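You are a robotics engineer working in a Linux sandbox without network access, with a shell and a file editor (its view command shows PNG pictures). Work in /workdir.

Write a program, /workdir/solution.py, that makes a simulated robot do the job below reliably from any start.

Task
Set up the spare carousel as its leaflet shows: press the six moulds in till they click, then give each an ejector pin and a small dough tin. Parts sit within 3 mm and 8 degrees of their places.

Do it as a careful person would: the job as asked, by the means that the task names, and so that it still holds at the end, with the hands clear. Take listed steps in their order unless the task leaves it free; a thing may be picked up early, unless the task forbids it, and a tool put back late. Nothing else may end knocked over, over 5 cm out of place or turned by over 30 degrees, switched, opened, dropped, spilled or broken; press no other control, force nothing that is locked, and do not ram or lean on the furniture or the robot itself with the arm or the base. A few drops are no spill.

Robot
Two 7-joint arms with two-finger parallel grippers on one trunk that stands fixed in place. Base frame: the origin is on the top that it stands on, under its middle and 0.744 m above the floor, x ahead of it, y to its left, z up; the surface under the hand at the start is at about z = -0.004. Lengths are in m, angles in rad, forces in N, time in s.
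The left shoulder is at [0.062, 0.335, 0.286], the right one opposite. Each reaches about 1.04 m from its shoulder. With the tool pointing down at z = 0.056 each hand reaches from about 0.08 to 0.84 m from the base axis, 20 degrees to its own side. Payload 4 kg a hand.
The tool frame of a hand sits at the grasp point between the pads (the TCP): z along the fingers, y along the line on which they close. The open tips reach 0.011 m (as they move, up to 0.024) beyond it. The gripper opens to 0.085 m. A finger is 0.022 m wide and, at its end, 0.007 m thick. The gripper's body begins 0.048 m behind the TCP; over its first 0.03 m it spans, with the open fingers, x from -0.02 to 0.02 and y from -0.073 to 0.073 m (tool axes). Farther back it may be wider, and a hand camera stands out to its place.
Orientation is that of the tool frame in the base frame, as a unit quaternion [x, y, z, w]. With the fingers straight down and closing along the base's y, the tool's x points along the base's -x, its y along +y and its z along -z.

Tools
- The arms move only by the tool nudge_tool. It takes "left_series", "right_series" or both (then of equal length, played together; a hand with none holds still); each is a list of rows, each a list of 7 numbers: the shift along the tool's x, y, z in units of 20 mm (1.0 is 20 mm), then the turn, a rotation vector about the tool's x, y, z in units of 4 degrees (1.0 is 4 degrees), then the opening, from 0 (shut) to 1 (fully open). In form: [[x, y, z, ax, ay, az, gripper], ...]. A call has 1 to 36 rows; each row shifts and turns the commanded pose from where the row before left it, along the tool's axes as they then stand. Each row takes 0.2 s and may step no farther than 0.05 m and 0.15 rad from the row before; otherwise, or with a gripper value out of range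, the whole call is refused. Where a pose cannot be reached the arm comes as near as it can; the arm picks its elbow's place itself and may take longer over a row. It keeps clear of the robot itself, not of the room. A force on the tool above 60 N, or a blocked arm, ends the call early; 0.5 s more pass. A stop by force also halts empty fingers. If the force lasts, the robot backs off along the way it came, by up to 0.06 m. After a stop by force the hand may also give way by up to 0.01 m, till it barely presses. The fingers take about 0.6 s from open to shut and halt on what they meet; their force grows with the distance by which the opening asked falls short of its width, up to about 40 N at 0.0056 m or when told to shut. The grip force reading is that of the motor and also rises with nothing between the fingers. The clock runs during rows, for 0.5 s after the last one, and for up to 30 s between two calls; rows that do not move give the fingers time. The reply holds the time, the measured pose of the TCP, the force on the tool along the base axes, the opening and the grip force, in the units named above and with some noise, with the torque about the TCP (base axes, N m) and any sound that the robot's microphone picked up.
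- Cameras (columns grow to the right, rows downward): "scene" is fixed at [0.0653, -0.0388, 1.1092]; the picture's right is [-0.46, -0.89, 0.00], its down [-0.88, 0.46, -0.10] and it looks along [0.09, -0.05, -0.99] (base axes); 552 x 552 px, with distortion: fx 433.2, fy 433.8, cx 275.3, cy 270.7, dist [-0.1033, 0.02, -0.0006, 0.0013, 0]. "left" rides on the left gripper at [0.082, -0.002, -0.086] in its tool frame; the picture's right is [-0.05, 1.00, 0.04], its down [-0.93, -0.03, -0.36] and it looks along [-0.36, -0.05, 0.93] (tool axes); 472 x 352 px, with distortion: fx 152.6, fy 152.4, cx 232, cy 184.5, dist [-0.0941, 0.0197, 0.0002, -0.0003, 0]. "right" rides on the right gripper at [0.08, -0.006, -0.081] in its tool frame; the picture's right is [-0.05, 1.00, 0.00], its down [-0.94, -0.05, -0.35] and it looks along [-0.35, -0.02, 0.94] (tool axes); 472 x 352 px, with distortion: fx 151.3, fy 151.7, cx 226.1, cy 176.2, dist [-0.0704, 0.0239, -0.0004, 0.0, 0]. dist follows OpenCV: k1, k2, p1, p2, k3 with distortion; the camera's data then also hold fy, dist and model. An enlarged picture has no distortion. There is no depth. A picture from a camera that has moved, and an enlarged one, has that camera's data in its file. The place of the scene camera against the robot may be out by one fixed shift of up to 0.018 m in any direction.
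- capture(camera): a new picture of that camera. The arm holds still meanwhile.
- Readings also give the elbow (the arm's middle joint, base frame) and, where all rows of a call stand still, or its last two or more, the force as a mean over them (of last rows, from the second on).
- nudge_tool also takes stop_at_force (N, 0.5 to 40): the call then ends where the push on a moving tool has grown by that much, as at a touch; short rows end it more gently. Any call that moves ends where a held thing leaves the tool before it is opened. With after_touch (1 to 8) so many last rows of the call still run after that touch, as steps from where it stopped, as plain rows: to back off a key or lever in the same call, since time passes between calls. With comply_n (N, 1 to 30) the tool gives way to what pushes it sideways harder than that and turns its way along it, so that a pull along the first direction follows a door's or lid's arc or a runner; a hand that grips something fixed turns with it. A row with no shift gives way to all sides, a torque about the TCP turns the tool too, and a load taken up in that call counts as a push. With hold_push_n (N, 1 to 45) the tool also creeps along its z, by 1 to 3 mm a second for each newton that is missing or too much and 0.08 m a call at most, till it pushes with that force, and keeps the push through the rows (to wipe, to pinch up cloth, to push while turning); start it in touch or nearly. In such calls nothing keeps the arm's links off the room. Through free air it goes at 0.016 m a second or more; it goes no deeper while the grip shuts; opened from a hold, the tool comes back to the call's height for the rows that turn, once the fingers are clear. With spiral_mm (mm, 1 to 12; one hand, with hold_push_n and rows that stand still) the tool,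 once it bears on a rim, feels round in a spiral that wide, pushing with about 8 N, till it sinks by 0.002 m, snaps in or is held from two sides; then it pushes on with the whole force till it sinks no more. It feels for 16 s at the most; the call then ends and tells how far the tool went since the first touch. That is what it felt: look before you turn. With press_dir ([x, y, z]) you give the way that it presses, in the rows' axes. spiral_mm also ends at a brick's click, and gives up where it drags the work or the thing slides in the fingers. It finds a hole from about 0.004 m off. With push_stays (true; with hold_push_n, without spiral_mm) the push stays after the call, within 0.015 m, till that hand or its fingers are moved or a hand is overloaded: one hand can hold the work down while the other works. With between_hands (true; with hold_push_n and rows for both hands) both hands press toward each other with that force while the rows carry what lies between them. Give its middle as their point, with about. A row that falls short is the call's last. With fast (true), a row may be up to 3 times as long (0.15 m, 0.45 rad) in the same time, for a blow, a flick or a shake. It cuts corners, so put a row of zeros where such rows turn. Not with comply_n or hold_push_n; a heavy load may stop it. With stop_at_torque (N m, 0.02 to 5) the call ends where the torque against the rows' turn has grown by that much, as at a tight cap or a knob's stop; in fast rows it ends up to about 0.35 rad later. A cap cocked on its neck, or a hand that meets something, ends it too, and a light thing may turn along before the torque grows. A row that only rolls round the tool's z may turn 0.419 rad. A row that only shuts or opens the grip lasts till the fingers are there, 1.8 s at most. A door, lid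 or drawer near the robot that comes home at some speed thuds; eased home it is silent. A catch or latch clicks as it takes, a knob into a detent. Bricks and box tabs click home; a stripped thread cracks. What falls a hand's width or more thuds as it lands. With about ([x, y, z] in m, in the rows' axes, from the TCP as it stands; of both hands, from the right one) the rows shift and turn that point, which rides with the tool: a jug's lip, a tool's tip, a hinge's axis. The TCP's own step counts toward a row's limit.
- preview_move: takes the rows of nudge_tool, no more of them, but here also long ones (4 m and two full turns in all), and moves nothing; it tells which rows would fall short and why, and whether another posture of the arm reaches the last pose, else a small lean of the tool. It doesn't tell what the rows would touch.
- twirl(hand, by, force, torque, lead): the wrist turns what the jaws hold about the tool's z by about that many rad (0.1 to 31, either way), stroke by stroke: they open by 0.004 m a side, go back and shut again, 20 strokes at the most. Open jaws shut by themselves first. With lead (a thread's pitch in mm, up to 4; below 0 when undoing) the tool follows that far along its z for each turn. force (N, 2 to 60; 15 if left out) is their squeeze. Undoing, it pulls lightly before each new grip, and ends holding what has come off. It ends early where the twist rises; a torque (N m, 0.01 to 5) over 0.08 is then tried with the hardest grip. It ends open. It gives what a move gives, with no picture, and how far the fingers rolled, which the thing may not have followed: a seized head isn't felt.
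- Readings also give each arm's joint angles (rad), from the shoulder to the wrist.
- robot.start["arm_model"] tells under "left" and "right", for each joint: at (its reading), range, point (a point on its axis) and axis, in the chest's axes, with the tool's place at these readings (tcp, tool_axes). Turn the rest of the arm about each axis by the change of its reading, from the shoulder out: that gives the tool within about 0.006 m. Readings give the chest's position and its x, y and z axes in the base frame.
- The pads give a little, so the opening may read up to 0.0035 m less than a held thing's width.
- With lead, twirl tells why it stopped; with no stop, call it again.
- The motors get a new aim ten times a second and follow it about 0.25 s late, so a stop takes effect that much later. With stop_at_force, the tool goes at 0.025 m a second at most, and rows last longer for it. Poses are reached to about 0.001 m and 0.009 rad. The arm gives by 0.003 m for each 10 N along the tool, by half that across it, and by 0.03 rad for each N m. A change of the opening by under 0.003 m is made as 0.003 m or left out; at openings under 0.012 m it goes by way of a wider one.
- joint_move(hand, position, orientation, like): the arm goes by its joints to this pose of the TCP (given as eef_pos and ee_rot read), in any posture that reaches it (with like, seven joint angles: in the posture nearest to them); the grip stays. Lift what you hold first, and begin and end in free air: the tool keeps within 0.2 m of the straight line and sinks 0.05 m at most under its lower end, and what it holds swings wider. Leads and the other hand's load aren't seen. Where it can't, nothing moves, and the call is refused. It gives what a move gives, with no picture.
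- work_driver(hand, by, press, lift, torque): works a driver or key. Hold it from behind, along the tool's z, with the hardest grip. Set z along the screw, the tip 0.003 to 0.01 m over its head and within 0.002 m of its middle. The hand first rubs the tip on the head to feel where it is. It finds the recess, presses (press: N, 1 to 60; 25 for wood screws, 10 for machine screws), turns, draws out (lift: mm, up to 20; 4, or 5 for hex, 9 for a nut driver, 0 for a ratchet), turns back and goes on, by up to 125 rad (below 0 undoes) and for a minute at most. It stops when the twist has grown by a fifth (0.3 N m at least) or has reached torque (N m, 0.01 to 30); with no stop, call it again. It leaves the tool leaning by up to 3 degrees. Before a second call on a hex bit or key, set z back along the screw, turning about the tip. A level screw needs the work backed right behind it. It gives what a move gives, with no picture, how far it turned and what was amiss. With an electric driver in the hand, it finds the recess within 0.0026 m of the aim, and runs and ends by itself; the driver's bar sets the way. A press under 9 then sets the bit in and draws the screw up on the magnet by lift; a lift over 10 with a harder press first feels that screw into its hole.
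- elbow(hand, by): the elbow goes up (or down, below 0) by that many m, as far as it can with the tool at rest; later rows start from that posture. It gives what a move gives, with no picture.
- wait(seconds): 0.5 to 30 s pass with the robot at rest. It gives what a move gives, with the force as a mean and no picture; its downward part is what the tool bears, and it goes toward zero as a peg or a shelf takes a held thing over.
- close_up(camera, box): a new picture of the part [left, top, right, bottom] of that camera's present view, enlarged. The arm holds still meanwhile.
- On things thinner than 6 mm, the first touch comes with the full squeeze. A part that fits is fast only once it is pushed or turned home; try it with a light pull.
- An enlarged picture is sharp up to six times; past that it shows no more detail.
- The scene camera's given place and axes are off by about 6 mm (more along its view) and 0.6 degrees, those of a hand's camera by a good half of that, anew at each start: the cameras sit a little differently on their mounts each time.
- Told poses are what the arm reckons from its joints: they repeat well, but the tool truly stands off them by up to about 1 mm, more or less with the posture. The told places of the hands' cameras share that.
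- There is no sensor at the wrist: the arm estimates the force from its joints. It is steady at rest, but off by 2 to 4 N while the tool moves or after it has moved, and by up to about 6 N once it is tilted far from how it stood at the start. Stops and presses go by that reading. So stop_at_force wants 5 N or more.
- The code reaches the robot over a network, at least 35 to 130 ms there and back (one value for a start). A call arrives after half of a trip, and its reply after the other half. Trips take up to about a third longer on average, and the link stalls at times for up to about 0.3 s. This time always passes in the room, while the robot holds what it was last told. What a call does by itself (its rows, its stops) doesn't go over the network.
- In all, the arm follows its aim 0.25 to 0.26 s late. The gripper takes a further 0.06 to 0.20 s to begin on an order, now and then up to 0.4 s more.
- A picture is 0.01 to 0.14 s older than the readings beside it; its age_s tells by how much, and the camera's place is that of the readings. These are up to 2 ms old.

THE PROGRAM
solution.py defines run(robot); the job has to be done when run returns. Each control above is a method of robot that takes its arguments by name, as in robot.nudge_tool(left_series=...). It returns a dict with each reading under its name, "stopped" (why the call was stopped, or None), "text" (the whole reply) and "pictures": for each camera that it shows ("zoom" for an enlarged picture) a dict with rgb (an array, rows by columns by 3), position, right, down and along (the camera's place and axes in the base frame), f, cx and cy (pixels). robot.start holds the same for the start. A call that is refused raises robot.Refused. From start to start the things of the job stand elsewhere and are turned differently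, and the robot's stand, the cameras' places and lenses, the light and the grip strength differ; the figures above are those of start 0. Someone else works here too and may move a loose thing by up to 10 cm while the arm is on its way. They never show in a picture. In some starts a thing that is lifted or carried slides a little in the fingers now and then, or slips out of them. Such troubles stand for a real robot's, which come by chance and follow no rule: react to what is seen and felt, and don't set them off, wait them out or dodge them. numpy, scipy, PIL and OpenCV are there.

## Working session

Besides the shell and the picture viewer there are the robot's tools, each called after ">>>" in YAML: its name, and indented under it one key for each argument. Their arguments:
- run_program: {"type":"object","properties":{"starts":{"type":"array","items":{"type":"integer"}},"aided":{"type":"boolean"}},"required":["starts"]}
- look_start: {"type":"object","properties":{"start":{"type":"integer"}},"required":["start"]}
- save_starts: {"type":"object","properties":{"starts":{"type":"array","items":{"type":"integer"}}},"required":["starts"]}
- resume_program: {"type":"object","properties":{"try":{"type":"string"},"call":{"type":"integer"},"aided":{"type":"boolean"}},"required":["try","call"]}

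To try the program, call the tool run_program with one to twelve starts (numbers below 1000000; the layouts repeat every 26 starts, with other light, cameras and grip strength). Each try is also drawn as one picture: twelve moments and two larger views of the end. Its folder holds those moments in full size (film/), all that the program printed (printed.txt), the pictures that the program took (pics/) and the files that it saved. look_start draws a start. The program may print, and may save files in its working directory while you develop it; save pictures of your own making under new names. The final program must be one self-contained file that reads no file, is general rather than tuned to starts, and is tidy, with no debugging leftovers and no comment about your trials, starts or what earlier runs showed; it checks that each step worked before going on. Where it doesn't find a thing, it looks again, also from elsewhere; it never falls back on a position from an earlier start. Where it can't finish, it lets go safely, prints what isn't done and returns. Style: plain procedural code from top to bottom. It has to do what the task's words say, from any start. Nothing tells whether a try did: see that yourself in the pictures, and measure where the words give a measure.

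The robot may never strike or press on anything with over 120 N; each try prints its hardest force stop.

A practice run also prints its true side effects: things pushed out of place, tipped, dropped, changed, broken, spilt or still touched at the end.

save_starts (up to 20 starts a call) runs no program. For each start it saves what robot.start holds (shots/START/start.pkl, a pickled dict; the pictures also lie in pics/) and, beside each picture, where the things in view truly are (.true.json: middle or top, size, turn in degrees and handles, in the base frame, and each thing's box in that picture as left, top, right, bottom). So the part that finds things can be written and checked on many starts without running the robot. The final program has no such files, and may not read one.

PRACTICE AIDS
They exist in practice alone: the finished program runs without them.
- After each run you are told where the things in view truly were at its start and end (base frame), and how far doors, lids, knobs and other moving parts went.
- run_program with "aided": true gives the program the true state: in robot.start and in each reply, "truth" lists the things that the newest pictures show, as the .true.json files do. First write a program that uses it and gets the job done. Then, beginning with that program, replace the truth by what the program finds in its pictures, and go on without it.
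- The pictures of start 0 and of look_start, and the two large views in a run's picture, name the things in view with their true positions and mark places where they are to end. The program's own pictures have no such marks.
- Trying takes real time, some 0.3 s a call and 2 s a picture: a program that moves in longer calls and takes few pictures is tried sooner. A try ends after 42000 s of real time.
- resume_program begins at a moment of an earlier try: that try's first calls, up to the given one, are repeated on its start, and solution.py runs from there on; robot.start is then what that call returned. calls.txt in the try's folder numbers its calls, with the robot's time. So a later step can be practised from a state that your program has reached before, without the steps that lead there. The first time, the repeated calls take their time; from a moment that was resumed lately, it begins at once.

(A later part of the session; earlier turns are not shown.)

View /workdir/runs/020_start25/film.png

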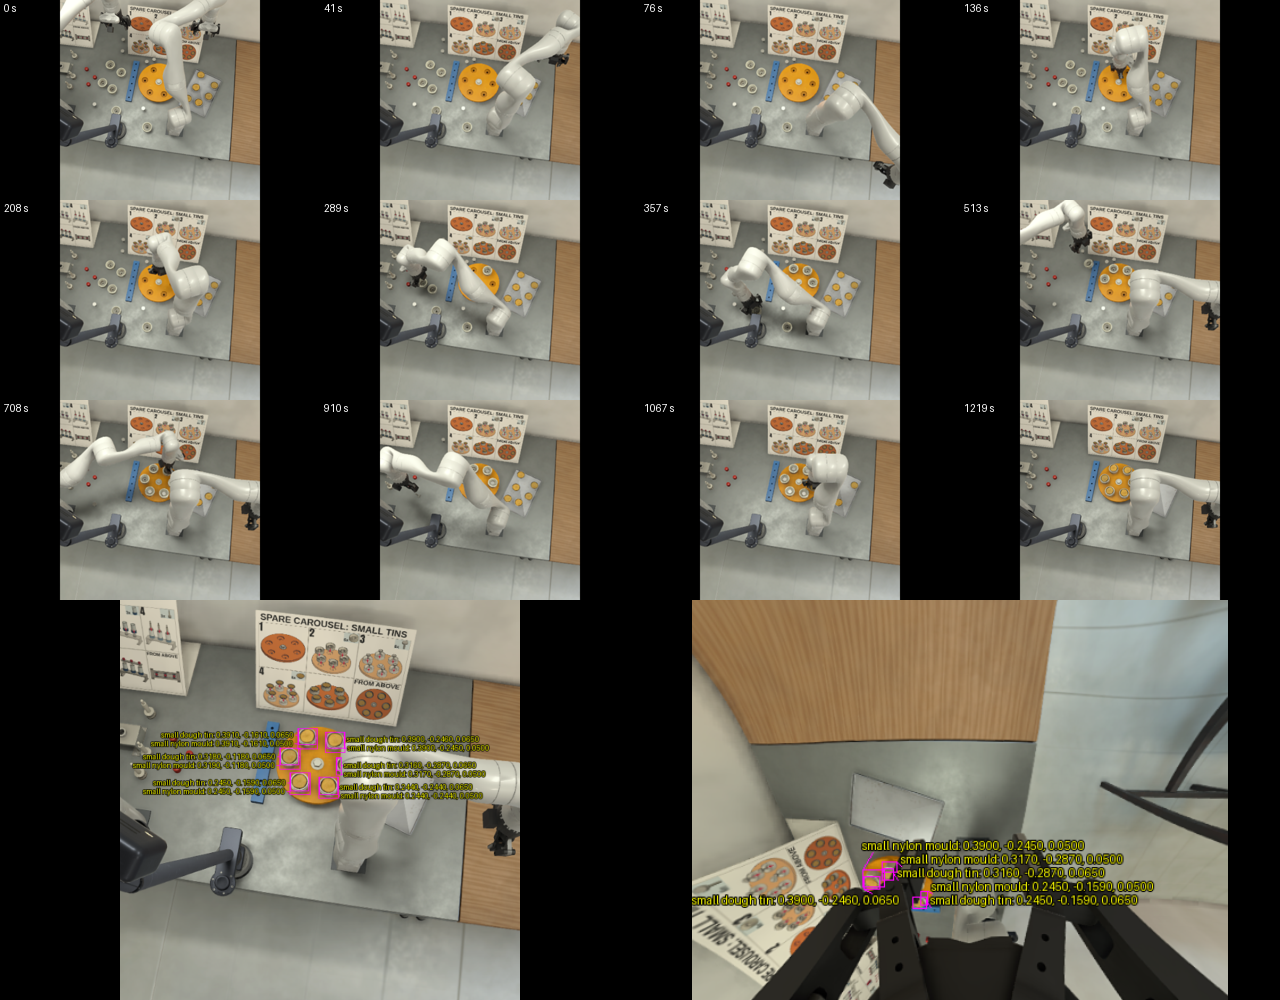

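>>> run_program:
  starts: [59,26,28,30,31,32,37,40]

```text
start 59: the program ran to its end; ended at 1373 s after 667 calls; force stops 0; side effects: none; picture: runs/021_start59/film.png
truly, at the start (base frame, m): steel ejector pin middle [0.489, -0.328, 0.013], turned 99.0 degrees; small dough tin middle [0.349, -0.55, 0.003], turned 86.0 degrees; steel ejector pin middle [0.46, 0.055, 0.008], turned -107.0 degrees; small dough tin middle [0.383, -0.653, 0.003], turned 50.0 degrees; steel ejector pin middle [0.567, -0.388, 0.008], turned 41.0 degrees; small dough tin middle [0.431, -0.53, 0.003], turned -178.0 degrees; steel ejector pin middle [0.206, -0.383, 0.008], turned 177.0 degrees; small dough tin middle [0.454, -0.646, 0.003], turned 106.0 degrees; steel ejector pin middle [0.197, -0.264, 0.008], turned 166.0 degrees; small dough tin middle [0.501, -0.541, 0.003], turned 68.0 degrees; steel ejector pin middle [0.217, -0.102, 0.008], turned 54.0 degrees; small dough tin middle [0.521, -0.612, 0.003], turned -38.0 degrees; small nylon mould middle [0.06, -0.176, 0.006], turned 166.0 degrees; small nylon mould middle [0.099, -0.019, 0.006], turned 179.0 degrees; small nylon mould middle [0.345, -0.057, 0.006], turned -85.0 degrees; small nylon mould middle [0.198, -0.002, 0.006], turned -31.0 degrees
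truly, at the end (base frame, m): small dough tin middle [0.488, -0.329, 0.057], turned 126.0 degrees; steel ejector pin middle [0.336, -0.281, 0.031], turned -141.0 degrees; small dough tin middle [0.471, -0.25, 0.057], turned 101.0 degrees; small dough tin middle [0.335, -0.281, 0.057], turned -138.0 degrees; small dough tin middle [0.394, -0.226, 0.057], turned 166.0 degrees; small dough tin middle [0.429, -0.383, 0.057], turned 122.0 degrees; small dough tin middle [0.353, -0.359, 0.057], turned -16.0 degrees; small nylon mould middle [0.395, -0.226, 0.042], turned 136.0 degrees; small nylon mould middle [0.336, -0.281, 0.042], turned -134.0 degrees; small nylon mould middle [0.43, -0.383, 0.042], turned -136.0 degrees; small nylon mould middle [0.353, -0.359, 0.042], turned -108.0 degrees; small nylon mould middle [0.471, -0.25, 0.042], turned -116.0 degrees; small nylon mould middle [0.489, -0.328, 0.042], turned 116.0 degrees; steel nozzle middle [0.261, 0.548, 0.019], turned -77.0 degrees; steel nozzle middle [0.202, 0.535, 0.019], turned -77.0 degrees; steel nozzle middle [0.142, 0.521, 0.019], turned -77.0 degrees
[0.1, -0.1, 0.5] op 49.6/17 q3 0.00 
   #660 1362 r nudge n2 d[-0.5 -0.1 12.7] g46.8  -> [ 0.3532 -0.3584  0.0988] F[1.1, 1.0, 0.4] op 49.6/17 q3 0.00 
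   #661 1364 r nudge n9 d[ 0.5  0.2 17.9] g46.8 {'stop_at_force': 5} -> [ 0.354  -0.3586  0.0815] F[0.7, 0.0, 2.9] op 49.6/16 q3 0.01 
   #662 1365 r nudge n2 d[0. 0. 0.] g58.8  -> [ 0.3539 -0.3586  0.0814] F[0.5, 0.1, 1.2] op 59.2/0 q3 0.01 
   #663 1367 r nudge n3 d[  0.2   0.3 -43. ] g58.8  -> [ 0.3542 -0.3584  0.1239] F[0.6, 0.1, 0.9] op 59.7/0 q3 0.01 
   #664 1368 r nudge n3 d[-12.3   0.7 -57.1] g58.8  -> [ 0.342  -0.3564  0.1812] F[1.3, -0.8, 0.5] op 59.2/0 q3 0.01 
   #665 look
SEATED tin [-0.15  0.05  0.  ] 0.78
   #666 1370 r jm [ 0.276  -0.5482  0.2702] q [-0.79  0.04  0.    1.94 -0.    1.15 -0.03] -> [ 0.2755 -0.5485  0.2704] F[-0.1, 0.7, 1.2] op 59.2/0 q3 0.14 
   #667 1373 r jm [ 0.0863 -0.6289  0.37  ] q [-1.48 -0.03 -0.    1.69 -0.    1.48 -0.  ] -> [ 0.0857 -0.6284  0.3697] F[0.2, 0.3, 0.7] op 59.2/0 q3 0.11 
END #667
============================================================================================================================================================================================================================================================================================================================================================================================================================================================================================================================================================================================================================================================================================================================================================================================================================================================================================================================================================================================================================================================================================================================================================================================================================================================================================================================================================================================================================================================================================================================================================

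start 26: the program ran to its end; ended at 1408 s after 692 calls; force stops 0; side effects: none; picture: runs/021_start26/film.png
truly, at the start (base frame, m): steel ejector pin middle [0.072, 0.091, 0.014], turned -92.0 degrees; small dough tin middle [0.188, -0.467, 0.008], turned 22.0 degrees; steel ejector pin middle [0.472, -0.16, 0.014], turned 128.0 degrees; small dough tin middle [0.191, -0.54, 0.008], turned 1.0 degrees; steel ejector pin middle [0.049, -0.109, 0.014], turned 3.0 degrees; small dough tin middle [0.26, -0.472, 0.008], turned 121.0 degrees; steel ejector pin middle [0.147, -0.095, 0.014], turned -144.0 degrees; small dough tin middle [0.233, -0.594, 0.008], turned 75.0 degrees; steel ejector pin middle [0.253, -0.011, 0.014], turned 170.0 degrees; small dough tin middle [0.37, -0.502, 0.008], turned -14.0 degrees; steel ejector pin middle [0.507, 0.152, 0.014], turned 154.0 degrees; small dough tin middle [0.305, -0.591, 0.008], turned -2.0 degrees; small nylon mould middle [0.166, -0.224, 0.012], turned 70.0 degrees; small nylon mould middle [0.191, 0.045, 0.012], turned 6.0 degrees; small nylon mould middle [0.364, -0.012, 0.012], turned -133.0 degrees; small nylon mould middle [0.451, 0.102, 0.012], turned -175.0 degrees
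truly, at the end (base frame, m): steel ejector pin middle [0.235, -0.269, 0.038], turned -162.0 degrees; small dough tin middle [0.235, -0.268, 0.065], turned 96.0 degrees; small dough tin middle [0.249, -0.188, 0.065], turned 101.0 degrees; small dough tin middle [0.298, -0.321, 0.065], turned 160.0 degrees; small dough tin middle [0.376, -0.294, 0.065], turned 144.0 degrees; steel ejector pin middle [0.327, -0.159, 0.038], turned -11.0 degrees; small dough tin middle [0.327, -0.159, 0.065], turned 46.0 degrees; steel ejector pin middle [0.299, -0.322, 0.038], turned 110.0 degrees; small dough tin middle [0.39, -0.212, 0.065], turned 71.0 degrees; small nylon mould middle [0.235, -0.269, 0.05], turned 20.0 degrees; small nylon mould middle [0.377, -0.294, 0.05], turned -35.0 degrees; small nylon mould middle [0.25, -0.188, 0.05], turned -133.0 degrees; small nylon mould middle [0.327, -0.159, 0.05], turned 161.0 degrees; small nylon mould middle [0.299, -0.322, 0.05], turned -133.0 degrees; small nylon mould middle [0.391, -0.212, 0.05], turned 148.0 degrees; steel nozzle middle [0.32, 0.631, 0.026], turned -98.0 degrees
0.8] op 50.4/19 q3 -0.00 
   #685 1395 r nudge n2 d[ 4.7 -0.3 11. ] g48.2  -> [ 0.2397 -0.2679  0.1059] F[-0.1, -0.6, 1.0] op 50.4/19 q3 -0.00 
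   #686 1398 r nudge n8 d[ 5.9 -0.3 14.8] g48.2 {'stop_at_force': 5} -> [ 0.2392 -0.2671  0.0904] F[0.4, 0.2, -0.7] op 50.4/20 q3 -0.01 
   #687 1399 r nudge n2 d[0. 0. 0.] g60.2  -> [ 0.2392 -0.2671  0.0904] F[0.2, -0.2, -0.9] op 60.4/0 q3 -0.00 
   #688 1400 r nudge n3 d[-16.2  -0.2 -39.8] g60.2  -> [ 0.2391 -0.2675  0.1334] F[0.6, 0.2, -0.2] op 60.4/0 q3 -0.01 
   #689 1401 r nudge n3 d[  5.5   0.1 -58.1] g60.2  -> [ 0.2639 -0.2579  0.1855] F[-0.5, -0.3, -0.3] op 60.4/0 q3 -0.01 
   #690 look
SEATED tin [1.15 0.9  0.  ] 0.74
   #691 1405 r jm [ 0.2908 -0.4797  0.269 ] q [-0.58  0.11 -0.    1.89  0.    1.33  0.  ] -> [ 0.2905 -0.4798  0.2687] F[-0.7, 0.5, 1.7] op 60.4/0 q3 0.03 
   #692 1408 r jm [ 0.0863 -0.6289  0.37  ] q [-1.48 -0.03 -0.    1.69 -0.    1.48 -0.  ] -> [ 0.0861 -0.6291  0.3702] F[-0.5, 0.5, 0.7] op 60.4/0 q3 0.02 
END #692
============================================================================================================================================================================================================================================================================================================================================================================================================================================================================================================================================================================================================================================================================================================================================================================================================================================================================================================================================================================================================================================================================================================================================================================================================================================================================================================================================================================================================================================================================================================================================================

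start 28: the program ran to its end; ended at 807 s after 514 calls; force stops 0; side effects: none; picture: runs/021_start28/film.png
truly, at the start (base frame, m): steel ejector pin middle [0.31, -0.724, 0.011], turned -87.0 degrees; small dough tin middle [0.335, -0.857, 0.004], turned -163.0 degrees; steel ejector pin middle [0.271, -0.638, 0.011], turned 150.0 degrees; small dough tin middle [0.322, -0.93, 0.004], turned 137.0 degrees; steel ejector pin middle [0.312, -0.261, 0.011], turned -69.0 degrees; small dough tin middle [0.415, -0.814, 0.004], turned -88.0 degrees; steel ejector pin middle [0.534, -0.738, 0.011], turned -72.0 degrees; small dough tin middle [0.42, -0.93, 0.004], turned 68.0 degrees; steel ejector pin middle [0.618, -0.255, 0.011], turned -62.0 degrees; small dough tin middle [0.528, -0.815, 0.004], turned 6.0 degrees; steel ejector pin middle [0.241, -0.545, 0.011], turned 50.0 degrees; small dough tin middle [0.533, -0.902, 0.004], turned -79.0 degrees; small nylon mould middle [0.139, -0.458, 0.009], turned -64.0 degrees; small nylon mould middle [0.243, -0.299, 0.009], turned -24.0 degrees; small nylon mould middle [0.195, -0.618, 0.009], turned -66.0 degrees; small nylon mould middle [0.35, -0.377, 0.009], turned -63.0 degrees
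truly, at the end (base frame, m): small dough tin middle [0.407, -0.519, 0.065], turned -133.0 degrees; small dough tin middle [0.505, -0.639, 0.065], turned -166.0 degrees; steel ejector pin middle [0.408, -0.52, 0.036], turned -118.0 degrees; small dough tin middle [0.437, -0.696, 0.065], turned -74.0 degrees; small dough tin middle [0.491, -0.551, 0.065], turned 98.0 degrees; steel ejector pin middle [0.437, -0.696, 0.036], turned 177.0 degrees; small dough tin middle [0.338, -0.576, 0.065], turned 15.0 degrees; steel ejector pin middle [0.491, -0.551, 0.036], turned 73.0 degrees; small dough tin middle [0.353, -0.665, 0.065], turned -78.0 degrees; small nylon mould middle [0.437, -0.696, 0.049], turned -42.0 degrees; small nylon mould middle [0.339, -0.576, 0.049], turned -64.0 degrees; small nylon mould middle [0.353, -0.664, 0.049], turned -60.0 degrees; small nylon mould middle [0.492, -0.551, 0.049], turned -84.0 degrees; small nylon mould middle [0.408, -0.52, 0.049], turned 169.0 degrees; small nylon mould middle [0.506, -0.64, 0.049], turned 120.0 degrees; steel nozzle middle [0.323, 0.252, 0.019], turned -81.0 degrees
.1, -0.3] op 55.7/17 q3 0.00 
   #507 797 r nudge n2 d[-0.1 -0.1 14.7] g52.3  -> [ 0.5068 -0.6401  0.1081] F[-1.8, 0.0, 1.2] op 55.7/17 q3 -0.00 
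   #508 800 r nudge n10 d[-0.1 -0.2 18. ] g52.3 {'stop_at_force': 5} -> [ 0.5068 -0.64    0.0903] F[-2.1, -0.4, -1.4] op 55.7/17 q3 0.00 
   #509 801 r nudge n2 d[0. 0. 0.] g64.3  -> [ 0.5067 -0.64    0.0904] F[-2.1, -0.4, -1.3] op 64.4/0 q3 0.00 
   #510 802 r nudge n3 d[ -0.2   0.  -43. ] g64.3  -> [ 0.5063 -0.6396  0.133 ] F[-2.2, 0.4, -1.8] op 64.4/0 q3 0.00 
   #511 803 r nudge n3 d[-11.4  -0.  -57. ] g64.3  -> [ 0.4971 -0.6338  0.1902] F[-1.4, 0.4, 0.2] op 64.4/0 q3 0.01 
   #512 look
SEATED tin [-0.15 -0.1   0.  ] 0.76
   #513 806 r jm [ 0.0863 -0.6289  0.37  ] q [-1.48 -0.03 -0.    1.69 -0.    1.48 -0.  ] -> [ 0.0857 -0.6284  0.3699] F[-1.9, 1.4, -0.5] op 64.4/0 q3 0.14 
   #514 807 r jm [ 0.0863 -0.6289  0.37  ] q [-1.48 -0.03 -0.    1.69 -0.    1.48 -0.  ] -> [ 0.0862 -0.6288  0.3698] F[-1.9, 1.5, -0.4] op 64.4/0 q3 0.14 
END #514
============================================================================================================================================================================================================================================================================================================================================================================================================================================================================================================================================================================================================================================================================================================================================================================================================================================================================================================================================================================================================================================================================================================================================================================================================================================================================================================================================================================================================================================================================================================================================================

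start 30: the program ran to its end; ended at 2263 s after 746 calls; force stops 1, the hardest at 66 N; side effects: none; picture: runs/021_start30/film.png
truly, at the start (base frame, m): steel ejector pin middle [0.201, -0.171, 0.016], turned 148.0 degrees; small dough tin middle [0.245, -0.293, 0.009], turned 90.0 degrees; steel ejector pin middle [0.223, 0.053, 0.016], turned 34.0 degrees; small dough tin middle [0.297, -0.406, 0.009], turned 36.0 degrees; steel ejector pin middle [0.439, 0.066, 0.016], turned -4.0 degrees; small dough tin middle [0.312, -0.288, 0.009], turned 47.0 degrees; steel ejector pin middle [0.097, -0.117, 0.016], turned -75.0 degrees; small dough tin middle [0.364, -0.328, 0.009], turned 105.0 degrees; steel ejector pin middle [0.12, 0.0, 0.016], turned 127.0 degrees; small dough tin middle [0.397, -0.233, 0.009], turned -24.0 degrees; steel ejector pin middle [0.476, 0.077, 0.016], turned -83.0 degrees; small dough tin middle [0.429, -0.304, 0.009], turned -21.0 degrees; small nylon mould middle [0.508, 0.272, 0.014], turned 60.0 degrees; small nylon mould middle [0.167, 0.273, 0.014], turned -65.0 degrees; small nylon mould middle [0.256, 0.227, 0.014], turned -166.0 degrees; small nylon mould middle [0.36, 0.255, 0.014], turned -125.0 degrees
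truly, at the end (base frame, m): small dough tin middle [0.244, -0.293, 0.009], turned 89.0 degrees; small dough tin middle [0.418, -0.082, 0.068], turned 82.0 degrees; small dough tin middle [0.351, -0.134, 0.068], turned 66.0 degrees; small dough tin middle [0.272, -0.102, 0.068], turned 153.0 degrees; small dough tin middle [0.26, -0.018, 0.068], turned 30.0 degrees; steel ejector pin middle [0.451, 0.061, 0.005], turned 3.0 degrees; small dough tin middle [0.328, 0.034, 0.068], turned 38.0 degrees; small nylon mould middle [0.559, 0.195, 0.014], turned 49.0 degrees; small nylon mould middle [0.419, -0.082, 0.052], turned -60.0 degrees; small nylon mould middle [0.261, -0.017, 0.052], turned -175.0 degrees; small nylon mould middle [0.328, 0.035, 0.052], turned -135.0 degrees; small nylon mould middle [0.351, -0.134, 0.052], turned 154.0 degrees; small nylon mould middle [0.272, -0.102, 0.052], turned 108.0 degrees; push bar middle [0.126, 0.582, 0.015], turned -65.0 degrees; bar rest middle [0.126, 0.582, 0.003], turned -65.0 degrees; steel nozzle middle [0.183, 0.783, 0.024], turned -67.0 degrees
.4] op 62.4/0 q3 -0.04 ['stops so far: 1, the hardest at 66 N']
   #742 2256 r nudge n3 d[ -2.5  -0.3 -56.3] g61.8  -> [ 0.4287 -0.0743  0.1916] F[0.6, 0.2, -0.9] op 62.4/0 q3 -0.01 ['stops so far: 1, the hardest at 66 N']
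   #743 look
SEATED tin [0.4 0.8 0. ] 0.83
   #744 2258 r jm [ 0.4674 -0.3677  0.2652] q [-0.1   0.38 -0.    1.53 -0.01  1.37 -0.04] -> [ 0.4676 -0.3685  0.2653] F[-0.1, 0.4, 1.0] op 62.4/0 q3 0.03 ['stops so far: 1, the hardest at 66 N']
   #745 2261 r jm [ 0.3131 -0.584   0.3251] q [-0.79  0.18 -0.    1.61 -0.    1.43 -0.02] -> [ 0.3128 -0.5844  0.3252] F[-0.8, 2.2, 1.4] op 62.4/0 q3 0.08 ['stops so far: 1, the hardest at 66 N']
   #746 2263 r jm [ 0.0863 -0.6289  0.37  ] q [-1.48 -0.03 -0.    1.69 -0.    1.48 -0.  ] -> [ 0.0861 -0.6287  0.37  ] F[1.1, 0.5, 2.3] op 62.4/0 q3 0.04 ['stops so far: 1, the hardest at 66 N']
Not done: 1 of the six seats lack their mould.
Not done: 1 of the six seats lack their pin.
Not done: 1 of the six seats lack their tin.
END #746
============================================================================================================================================================================================================================================================================================================================================================================================================================================================================================================================================================================================================================================================================================================================================================================================================================================================================================================================================================================================================================================================================================================================================================================================================================================================================================================================================================================================================================================================================================================================================================

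start 31: the program ran to its end; ended at 1046 s after 568 calls; force stops 0; side effects: none; picture: runs/021_start31/film.png
truly, at the start (base frame, m): steel ejector pin middle [0.053, 0.083, 0.013], turned 157.0 degrees; small dough tin middle [0.26, -0.303, 0.006], turned 95.0 degrees; steel ejector pin middle [0.065, -0.102, 0.013], turned 70.0 degrees; small dough tin middle [0.22, -0.398, 0.006], turned -117.0 degrees; steel ejector pin middle [0.167, 0.075, 0.013], turned -68.0 degrees; small dough tin middle [0.305, -0.35, 0.006], turned -105.0 degrees; steel ejector pin middle [0.435, 0.101, 0.013], turned 165.0 degrees; small dough tin middle [0.302, -0.429, 0.006], turned 60.0 degrees; steel ejector pin middle [0.119, -0.013, 0.013], turned 144.0 degrees; small dough tin middle [0.387, -0.348, 0.006], turned 47.0 degrees; steel ejector pin middle [0.151, -0.097, 0.013], turned 83.0 degrees; small dough tin middle [0.374, -0.445, 0.006], turned -117.0 degrees; small nylon mould middle [0.135, -0.171, 0.011], turned 125.0 degrees; small nylon mould middle [0.097, 0.168, 0.011], turned 39.0 degrees; small nylon mould middle [0.291, 0.108, 0.011], turned -80.0 degrees; small nylon mould middle [0.236, 0.225, 0.011], turned -92.0 degrees
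truly, at the end (base frame, m): steel ejector pin middle [0.317, -0.23, 0.037], turned 149.0 degrees; small dough tin middle [0.317, -0.23, 0.064], turned 106.0 degrees; small dough tin middle [0.243, -0.103, 0.064], turned -96.0 degrees; steel ejector pin middle [0.243, -0.187, 0.037], turned -69.0 degrees; small dough tin middle [0.391, -0.187, 0.064], turned -111.0 degrees; steel ejector pin middle [0.391, -0.103, 0.037], turned 146.0 degrees; small dough tin middle [0.243, -0.188, 0.064], turned 117.0 degrees; small dough tin middle [0.39, -0.102, 0.064], turned 56.0 degrees; small dough tin middle [0.316, -0.061, 0.064], turned -47.0 degrees; small nylon mould middle [0.243, -0.188, 0.049], turned 93.0 degrees; small nylon mould middle [0.243, -0.103, 0.049], turned 69.0 degrees; small nylon mould middle [0.39, -0.188, 0.049], turned -116.0 degrees; small nylon mould middle [0.39, -0.103, 0.049], turned -133.0 degrees; small nylon mould middle [0.317, -0.23, 0.049], turned 13.0 degrees; small nylon mould middle [0.317, -0.06, 0.049], turned -75.0 degrees; steel nozzle middle [0.273, 0.699, 0.022], turned -58.0 degrees
 r nudge n9 d[ 3.5  0.7 15.7] g49.8 {'stop_at_force': 5} -> [ 0.2453 -0.1868  0.0904] F[-0.5, 1.7, -1.1] op 51.4/17 q3 -0.02 
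   #562 1035 r nudge n2 d[0. 0. 0.] g61.8  -> [ 0.2461 -0.1875  0.0905] F[0.4, 1.8, 0.1] op 62.2/0 q3 -0.01 
   #563 1036 r nudge n3 d[ -8.9   0.3 -42.1] g61.8  -> [ 0.2458 -0.1874  0.1337] F[0.4, 1.9, -0.8] op 62.2/0 q3 -0.02 
   #564 1038 r nudge n3 d[ -2.7  -0.7 -55. ] g61.8  -> [ 0.2523 -0.1805  0.1883] F[0.2, 2.8, -0.5] op 62.2/0 q3 -0.02 
   #565 look
SEATED tin [ 0.5  -0.15  0.  ] 0.76
   #566 1040 r jm [ 0.335  -0.3461  0.2433] q [-0.07  0.11 -0.02  1.98  0.    1.2   0.02] -> [ 0.3351 -0.3468  0.2432] F[0.8, 2.0, -1.1] op 62.2/0 q3 0.03 
   #567 1043 r jm [ 0.2714 -0.5352  0.3048] q [-0.78  0.04 -0.01  1.83  0.    1.34  0.01] -> [ 0.2713 -0.535   0.3049] F[1.5, 0.9, -2.1] op 62.2/0 q3 0.27 
   #568 1046 r jm [ 0.0863 -0.6289  0.37  ] q [-1.48 -0.03 -0.    1.69 -0.    1.48 -0.  ] -> [ 0.0862 -0.6287  0.37  ] F[0.2, 2.4, -0.5] op 62.2/0 q3 0.13 
END #568
============================================================================================================================================================================================================================================================================================================================================================================================================================================================================================================================================================================================================================================================================================================================================================================================================================================================================================================================================================================================================================================================================================================================================================================================================================================================================================================================================================================================================================================================================================================================================================

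start 32: the program ran to its end; ended at 862 s after 543 calls; force stops 0; side effects: none; picture: runs/021_start32/film.png
truly, at the start (base frame, m): steel ejector pin middle [0.145, 0.038, 0.013], turned -155.0 degrees; small dough tin middle [0.27, -0.382, 0.006], turned 69.0 degrees; steel ejector pin middle [0.469, -0.036, 0.013], turned 175.0 degrees; small dough tin middle [0.21, -0.458, 0.006], turned -157.0 degrees; steel ejector pin middle [0.208, -0.036, 0.013], turned -74.0 degrees; small dough tin middle [0.338, -0.385, 0.006], turned -33.0 degrees; steel ejector pin middle [0.222, 0.195, 0.013], turned 64.0 degrees; small dough tin middle [0.286, -0.467, 0.006], turned 140.0 degrees; steel ejector pin middle [0.436, -0.279, 0.013], turned 66.0 degrees; small dough tin middle [0.406, -0.4, 0.006], turned 77.0 degrees; steel ejector pin middle [0.225, -0.128, 0.013], turned 18.0 degrees; small dough tin middle [0.382, -0.516, 0.006], turned 3.0 degrees; small nylon mould middle [0.155, -0.155, 0.011], turned -140.0 degrees; small nylon mould middle [0.24, 0.122, 0.011], turned -82.0 degrees; small nylon mould middle [0.331, 0.089, 0.011], turned 176.0 degrees; small nylon mould middle [0.326, 0.208, 0.011], turned -66.0 degrees
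truly, at the end (base frame, m): small dough tin middle [0.438, -0.095, 0.064], turned 88.0 degrees; small dough tin middle [0.292, -0.111, 0.064], turned -76.0 degrees; small dough tin middle [0.378, -0.229, 0.064], turned -53.0 degrees; steel ejector pin middle [0.3, -0.194, 0.037], turned 32.0 degrees; small dough tin middle [0.361, -0.06, 0.064], turned -150.0 degrees; small dough tin middle [0.3, -0.195, 0.064], turned 117.0 degrees; small dough tin middle [0.446, -0.181, 0.064], turned 53.0 degrees; small nylon mould middle [0.439, -0.096, 0.049], turned -119.0 degrees; small nylon mould middle [0.362, -0.061, 0.049], turned -115.0 degrees; small nylon mould middle [0.292, -0.11, 0.049], turned 135.0 degrees; small nylon mould middle [0.378, -0.23, 0.049], turned -111.0 degrees; small nylon mould middle [0.447, -0.181, 0.049], turned -24.0 degrees; small nylon mould middle [0.3, -0.195, 0.049], turned 128.0 degrees; push bar middle [0.167, 0.559, 0.013], turned -116.0 degrees; bar rest middle [0.167, 0.559, 0.0], turned -116.0 degrees; steel nozzle middle [0.25, 0.738, 0.023], turned -76.0 degrees
536 850 r nudge n9 d[ 3.9  0.8 16.8] g49.7 {'stop_at_force': 5} -> [ 0.2958 -0.1077  0.0887] F[-0.6, 2.2, 1.6] op 52.7/18 q3 0.00 
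   #537 852 r nudge n2 d[0. 0. 0.] g61.7  -> [ 0.2956 -0.108   0.089 ] F[-0.3, 0.7, 1.2] op 61.5/0 q3 0.00 
   #538 853 r nudge n3 d[ -9.   -0.1 -42.1] g61.7  -> [ 0.296  -0.1077  0.1331] F[-0.4, 2.2, -1.3] op 61.5/0 q3 -0.00 
   #539 854 r nudge n3 d[ -2.6  -1.  -56.3] g61.7  -> [ 0.3027 -0.1009  0.1885] F[0.3, 1.8, 0.9] op 61.5/0 q3 -0.00 
   #540 look
SEATED tin [ 0.2  -0.15  0.  ] 0.79
   #541 857 r jm [ 0.3937 -0.3282  0.25  ] q [-0.    0.23 -0.    1.8  -0.01  1.25 -0.03] -> [ 0.3939 -0.3288  0.2504] F[-1.0, 1.6, -0.8] op 61.5/0 q3 0.00 
   #542 860 r jm [ 0.2985 -0.5471  0.3113] q [-0.74  0.1  -0.    1.75 -0.    1.37 -0.01] -> [ 0.2981 -0.5469  0.3113] F[1.2, 3.3, -0.8] op 61.5/0 q3 0.09 
   #543 862 r jm [ 0.0863 -0.6289  0.37  ] q [-1.48 -0.03 -0.    1.69 -0.    1.48 -0.  ] -> [ 0.0859 -0.6288  0.3698] F[0.0, 3.3, -2.5] op 61.5/0 q3 0.08 
END #543
============================================================================================================================================================================================================================================================================================================================================================================================================================================================================================================================================================================================================================================================================================================================================================================================================================================================================================================================================================================================================================================================================================================================================================================================================================================================================================================================================================================================================================================================================================================================================================

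start 37: the program ran to its end; ended at 820 s after 510 calls; force stops 0; side effects: none; picture: runs/021_start37/film.png
truly, at the start (base frame, m): steel ejector pin middle [0.125, -0.21, 0.01], turned 123.0 degrees; small dough tin middle [0.175, -0.353, 0.003], turned -72.0 degrees; steel ejector pin middle [0.374, 0.097, 0.01], turned -112.0 degrees; small dough tin middle [0.198, -0.418, 0.003], turned 128.0 degrees; steel ejector pin middle [0.154, -0.029, 0.01], turned -121.0 degrees; small dough tin middle [0.262, -0.344, 0.003], turned -38.0 degrees; steel ejector pin middle [0.327, 0.091, 0.01], turned 93.0 degrees; small dough tin middle [0.265, -0.432, 0.003], turned -4.0 degrees; steel ejector pin middle [0.094, 0.19, 0.01], turned 109.0 degrees; small dough tin middle [0.364, -0.332, 0.003], turned 157.0 degrees; steel ejector pin middle [0.269, 0.094, 0.01], turned -132.0 degrees; small dough tin middle [0.374, -0.404, 0.003], turned 179.0 degrees; small nylon mould middle [0.233, 0.233, 0.008], turned 151.0 degrees; small nylon mould middle [0.534, 0.208, 0.008], turned 86.0 degrees; small nylon mould middle [0.03, 0.1, 0.008], turned 72.0 degrees; small nylon mould middle [0.343, 0.146, 0.008], turned -125.0 degrees
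truly, at the end (base frame, m): small dough tin middle [0.298, -0.046, 0.062], turned -134.0 degrees; small dough tin middle [0.222, -0.175, 0.062], turned -165.0 degrees; small dough tin middle [0.223, -0.089, 0.062], turned -44.0 degrees; small dough tin middle [0.296, -0.219, 0.062], turned 56.0 degrees; steel ejector pin middle [0.222, -0.175, 0.034], turned 159.0 degrees; small dough tin middle [0.372, -0.176, 0.062], turned 170.0 degrees; small dough tin middle [0.372, -0.091, 0.062], turned -121.0 degrees; small nylon mould middle [0.223, -0.089, 0.047], turned 142.0 degrees; small nylon mould middle [0.372, -0.177, 0.047], turned 85.0 degrees; small nylon mould middle [0.222, -0.175, 0.047], turned 62.0 degrees; small nylon mould middle [0.372, -0.09, 0.047], turned -158.0 degrees; small nylon mould middle [0.298, -0.047, 0.047], turned -50.0 degrees; small nylon mould middle [0.297, -0.219, 0.047], turned 85.0 degrees; push bar middle [0.226, 0.594, 0.01], turned -92.0 degrees; steel nozzle middle [0.222, 0.752, 0.017], turned -95.0 degrees; bar rest middle [0.226, 0.594, -0.003], turned -92.0 degrees
2/19 q3 -0.02 
   #503 808 l nudge n9 d[ 3.8 -0.1 17.1] g50.4 {'stop_at_force': 5} -> [ 0.2999 -0.05    0.0872] F[0.1, 0.5, -0.1] op 53.2/19 q3 -0.02 
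   #504 809 l nudge n2 d[0. 0. 0.] g62.4  -> [ 0.2999 -0.05    0.0871] F[-0.1, 0.7, -0.3] op 62.0/0 q3 -0.02 
   #505 810 l nudge n3 d[ -9.    0.  -42.1] g62.4  -> [ 0.2999 -0.0497  0.1306] F[-1.1, 1.8, -0.2] op 62.0/0 q3 -0.02 
   #506 812 l nudge n3 d[ -2.7   0.1 -56.8] g62.4  -> [ 0.3043 -0.058   0.1865] F[-0.6, 2.2, 0.5] op 62.0/0 q3 -0.03 
   #507 look
SEATED tin [0.1  0.05 0.  ] 0.82
   #508 815 l jm [0.4708 0.2573 0.2632] q [ 0.17  0.4  -0.02  1.51  0.02  1.37  0.02] -> [0.4704 0.2576 0.2634] F[0.3, 0.9, 1.3] op 62.0/0 q3 -0.01 
   #509 818 l jm [0.3478 0.5508 0.3248] q [-0.66  0.18 -0.01  1.6   0.01  1.43  0.01] -> [0.3476 0.5506 0.3243] F[0.4, 0.1, 0.1] op 62.0/0 q3 -0.01 
   #510 820 l jm [0.0863 0.6289 0.37  ] q [-1.48 -0.03 -0.    1.69 -0.    1.48  0.  ] -> [0.0855 0.6287 0.3704] F[0.7, 0.9, 0.2] op 62.0/0 q3 0.27 
END #510
============================================================================================================================================================================================================================================================================================================================================================================================================================================================================================================================================================================================================================================================================================================================================================================================================================================================================================================================================================================================================================================================================================================================================================================================================================================================================================================================================================================================================================================================================================================================================================

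start 40: the program ran to its end; ended at 888 s after 535 calls; force stops 0; side effects: none; picture: runs/021_start40/film.png
truly, at the start (base frame, m): steel ejector pin middle [0.203, 0.06, 0.012], turned 54.0 degrees; small dough tin middle [0.268, -0.209, 0.006], turned -153.0 degrees; steel ejector pin middle [0.453, 0.08, 0.012], turned 38.0 degrees; small dough tin middle [0.262, -0.276, 0.006], turned -104.0 degrees; steel ejector pin middle [0.217, 0.309, 0.012], turned -50.0 degrees; small dough tin middle [0.344, -0.204, 0.006], turned -101.0 degrees; steel ejector pin middle [0.121, 0.241, 0.012], turned 96.0 degrees; small dough tin middle [0.344, -0.288, 0.006], turned -134.0 degrees; steel ejector pin middle [0.345, 0.2, 0.012], turned 101.0 degrees; small dough tin middle [0.415, -0.196, 0.006], turned -1.0 degrees; steel ejector pin middle [0.109, 0.067, 0.012], turned 107.0 degrees; small dough tin middle [0.428, -0.278, 0.006], turned -39.0 degrees; small nylon mould middle [0.027, 0.167, 0.01], turned 63.0 degrees; small nylon mould middle [0.187, 0.236, 0.01], turned -76.0 degrees; small nylon mould middle [0.158, -0.024, 0.01], turned 120.0 degrees; small nylon mould middle [0.293, 0.289, 0.01], turned 53.0 degrees
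truly, at the end (base frame, m): small dough tin middle [0.358, -0.106, 0.063], turned -143.0 degrees; small dough tin middle [0.331, 0.06, 0.063], turned -84.0 degrees; steel ejector pin middle [0.359, -0.106, 0.036], turned -134.0 degrees; small dough tin middle [0.409, 0.03, 0.063], turned -91.0 degrees; steel ejector pin middle [0.28, -0.077, 0.036], turned -113.0 degrees; small dough tin middle [0.265, 0.006, 0.063], turned -85.0 degrees; small dough tin middle [0.423, -0.052, 0.063], turned 39.0 degrees; small dough tin middle [0.279, -0.076, 0.063], turned -1.0 degrees; small nylon mould middle [0.424, -0.052, 0.048], turned -66.0 degrees; small nylon mould middle [0.331, 0.061, 0.048], turned -76.0 degrees; small nylon mould middle [0.279, -0.076, 0.048], turned 110.0 degrees; small nylon mould middle [0.359, -0.106, 0.048], turned 23.0 degrees; small nylon mould middle [0.266, 0.007, 0.048], turned -163.0 degrees; small nylon mould middle [0.41, 0.031, 0.048], turned 70.0 degrees; push bar middle [0.153, 0.62, 0.014], turned -85.0 degrees; bar rest middle [0.153, 0.62, 0.0], turned -85.0 degrees
528 877 r nudge n9 d[ 3.6  0.4 16.4] g49.3 {'stop_at_force': 5} -> [ 0.363  -0.1046  0.0888] F[-1.3, 2.2, 0.8] op 51.5/20 q3 -0.01 
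   #529 878 r nudge n2 d[0. 0. 0.] g61.3  -> [ 0.363  -0.1046  0.0889] F[-1.4, 2.2, 0.8] op 61.5/0 q3 -0.01 
   #530 879 r nudge n3 d[ -9.2  -0.1 -42. ] g61.3  -> [ 0.3629 -0.1048  0.1321] F[0.6, 1.6, -1.1] op 61.5/0 q3 -0.01 
   #531 880 r nudge n3 d[ -2.3   0.1 -56. ] g61.3  -> [ 0.3734 -0.1032  0.1875] F[-0.9, 1.4, -0.3] op 61.5/0 q3 -0.01 
   #532 look
SEATED tin [ 0.35 -0.4   0.  ] 0.82
   #533 883 r jm [ 0.4274 -0.3579  0.2545] q [-0.12  0.29 -0.    1.7  -0.05  1.28 -0.24] -> [ 0.427  -0.3584  0.255 ] F[0.3, 2.3, 1.1] op 61.5/0 q3 0.01 
   #534 886 r jm [ 0.3018 -0.5676  0.3158] q [-0.8   0.13 -0.    1.69 -0.03  1.38 -0.12] -> [ 0.3015 -0.5683  0.3157] F[1.2, 2.2, 1.7] op 61.5/0 q3 0.02 
   #535 888 r jm [ 0.0863 -0.6289  0.37  ] q [-1.48 -0.03 -0.    1.69 -0.    1.48 -0.  ] -> [ 0.0856 -0.6287  0.3703] F[0.1, 0.5, -0.3] op 61.5/0 q3 0.09 
END #535
============================================================================================================================================================================================================================================================================================================================================================================================================================================================================================================================================================================================================================================================================================================================================================================================================================================================================================================================================================================================================================================================================================================================================================================================================================================================================================================================================================================================================================================================================================================================================================
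```

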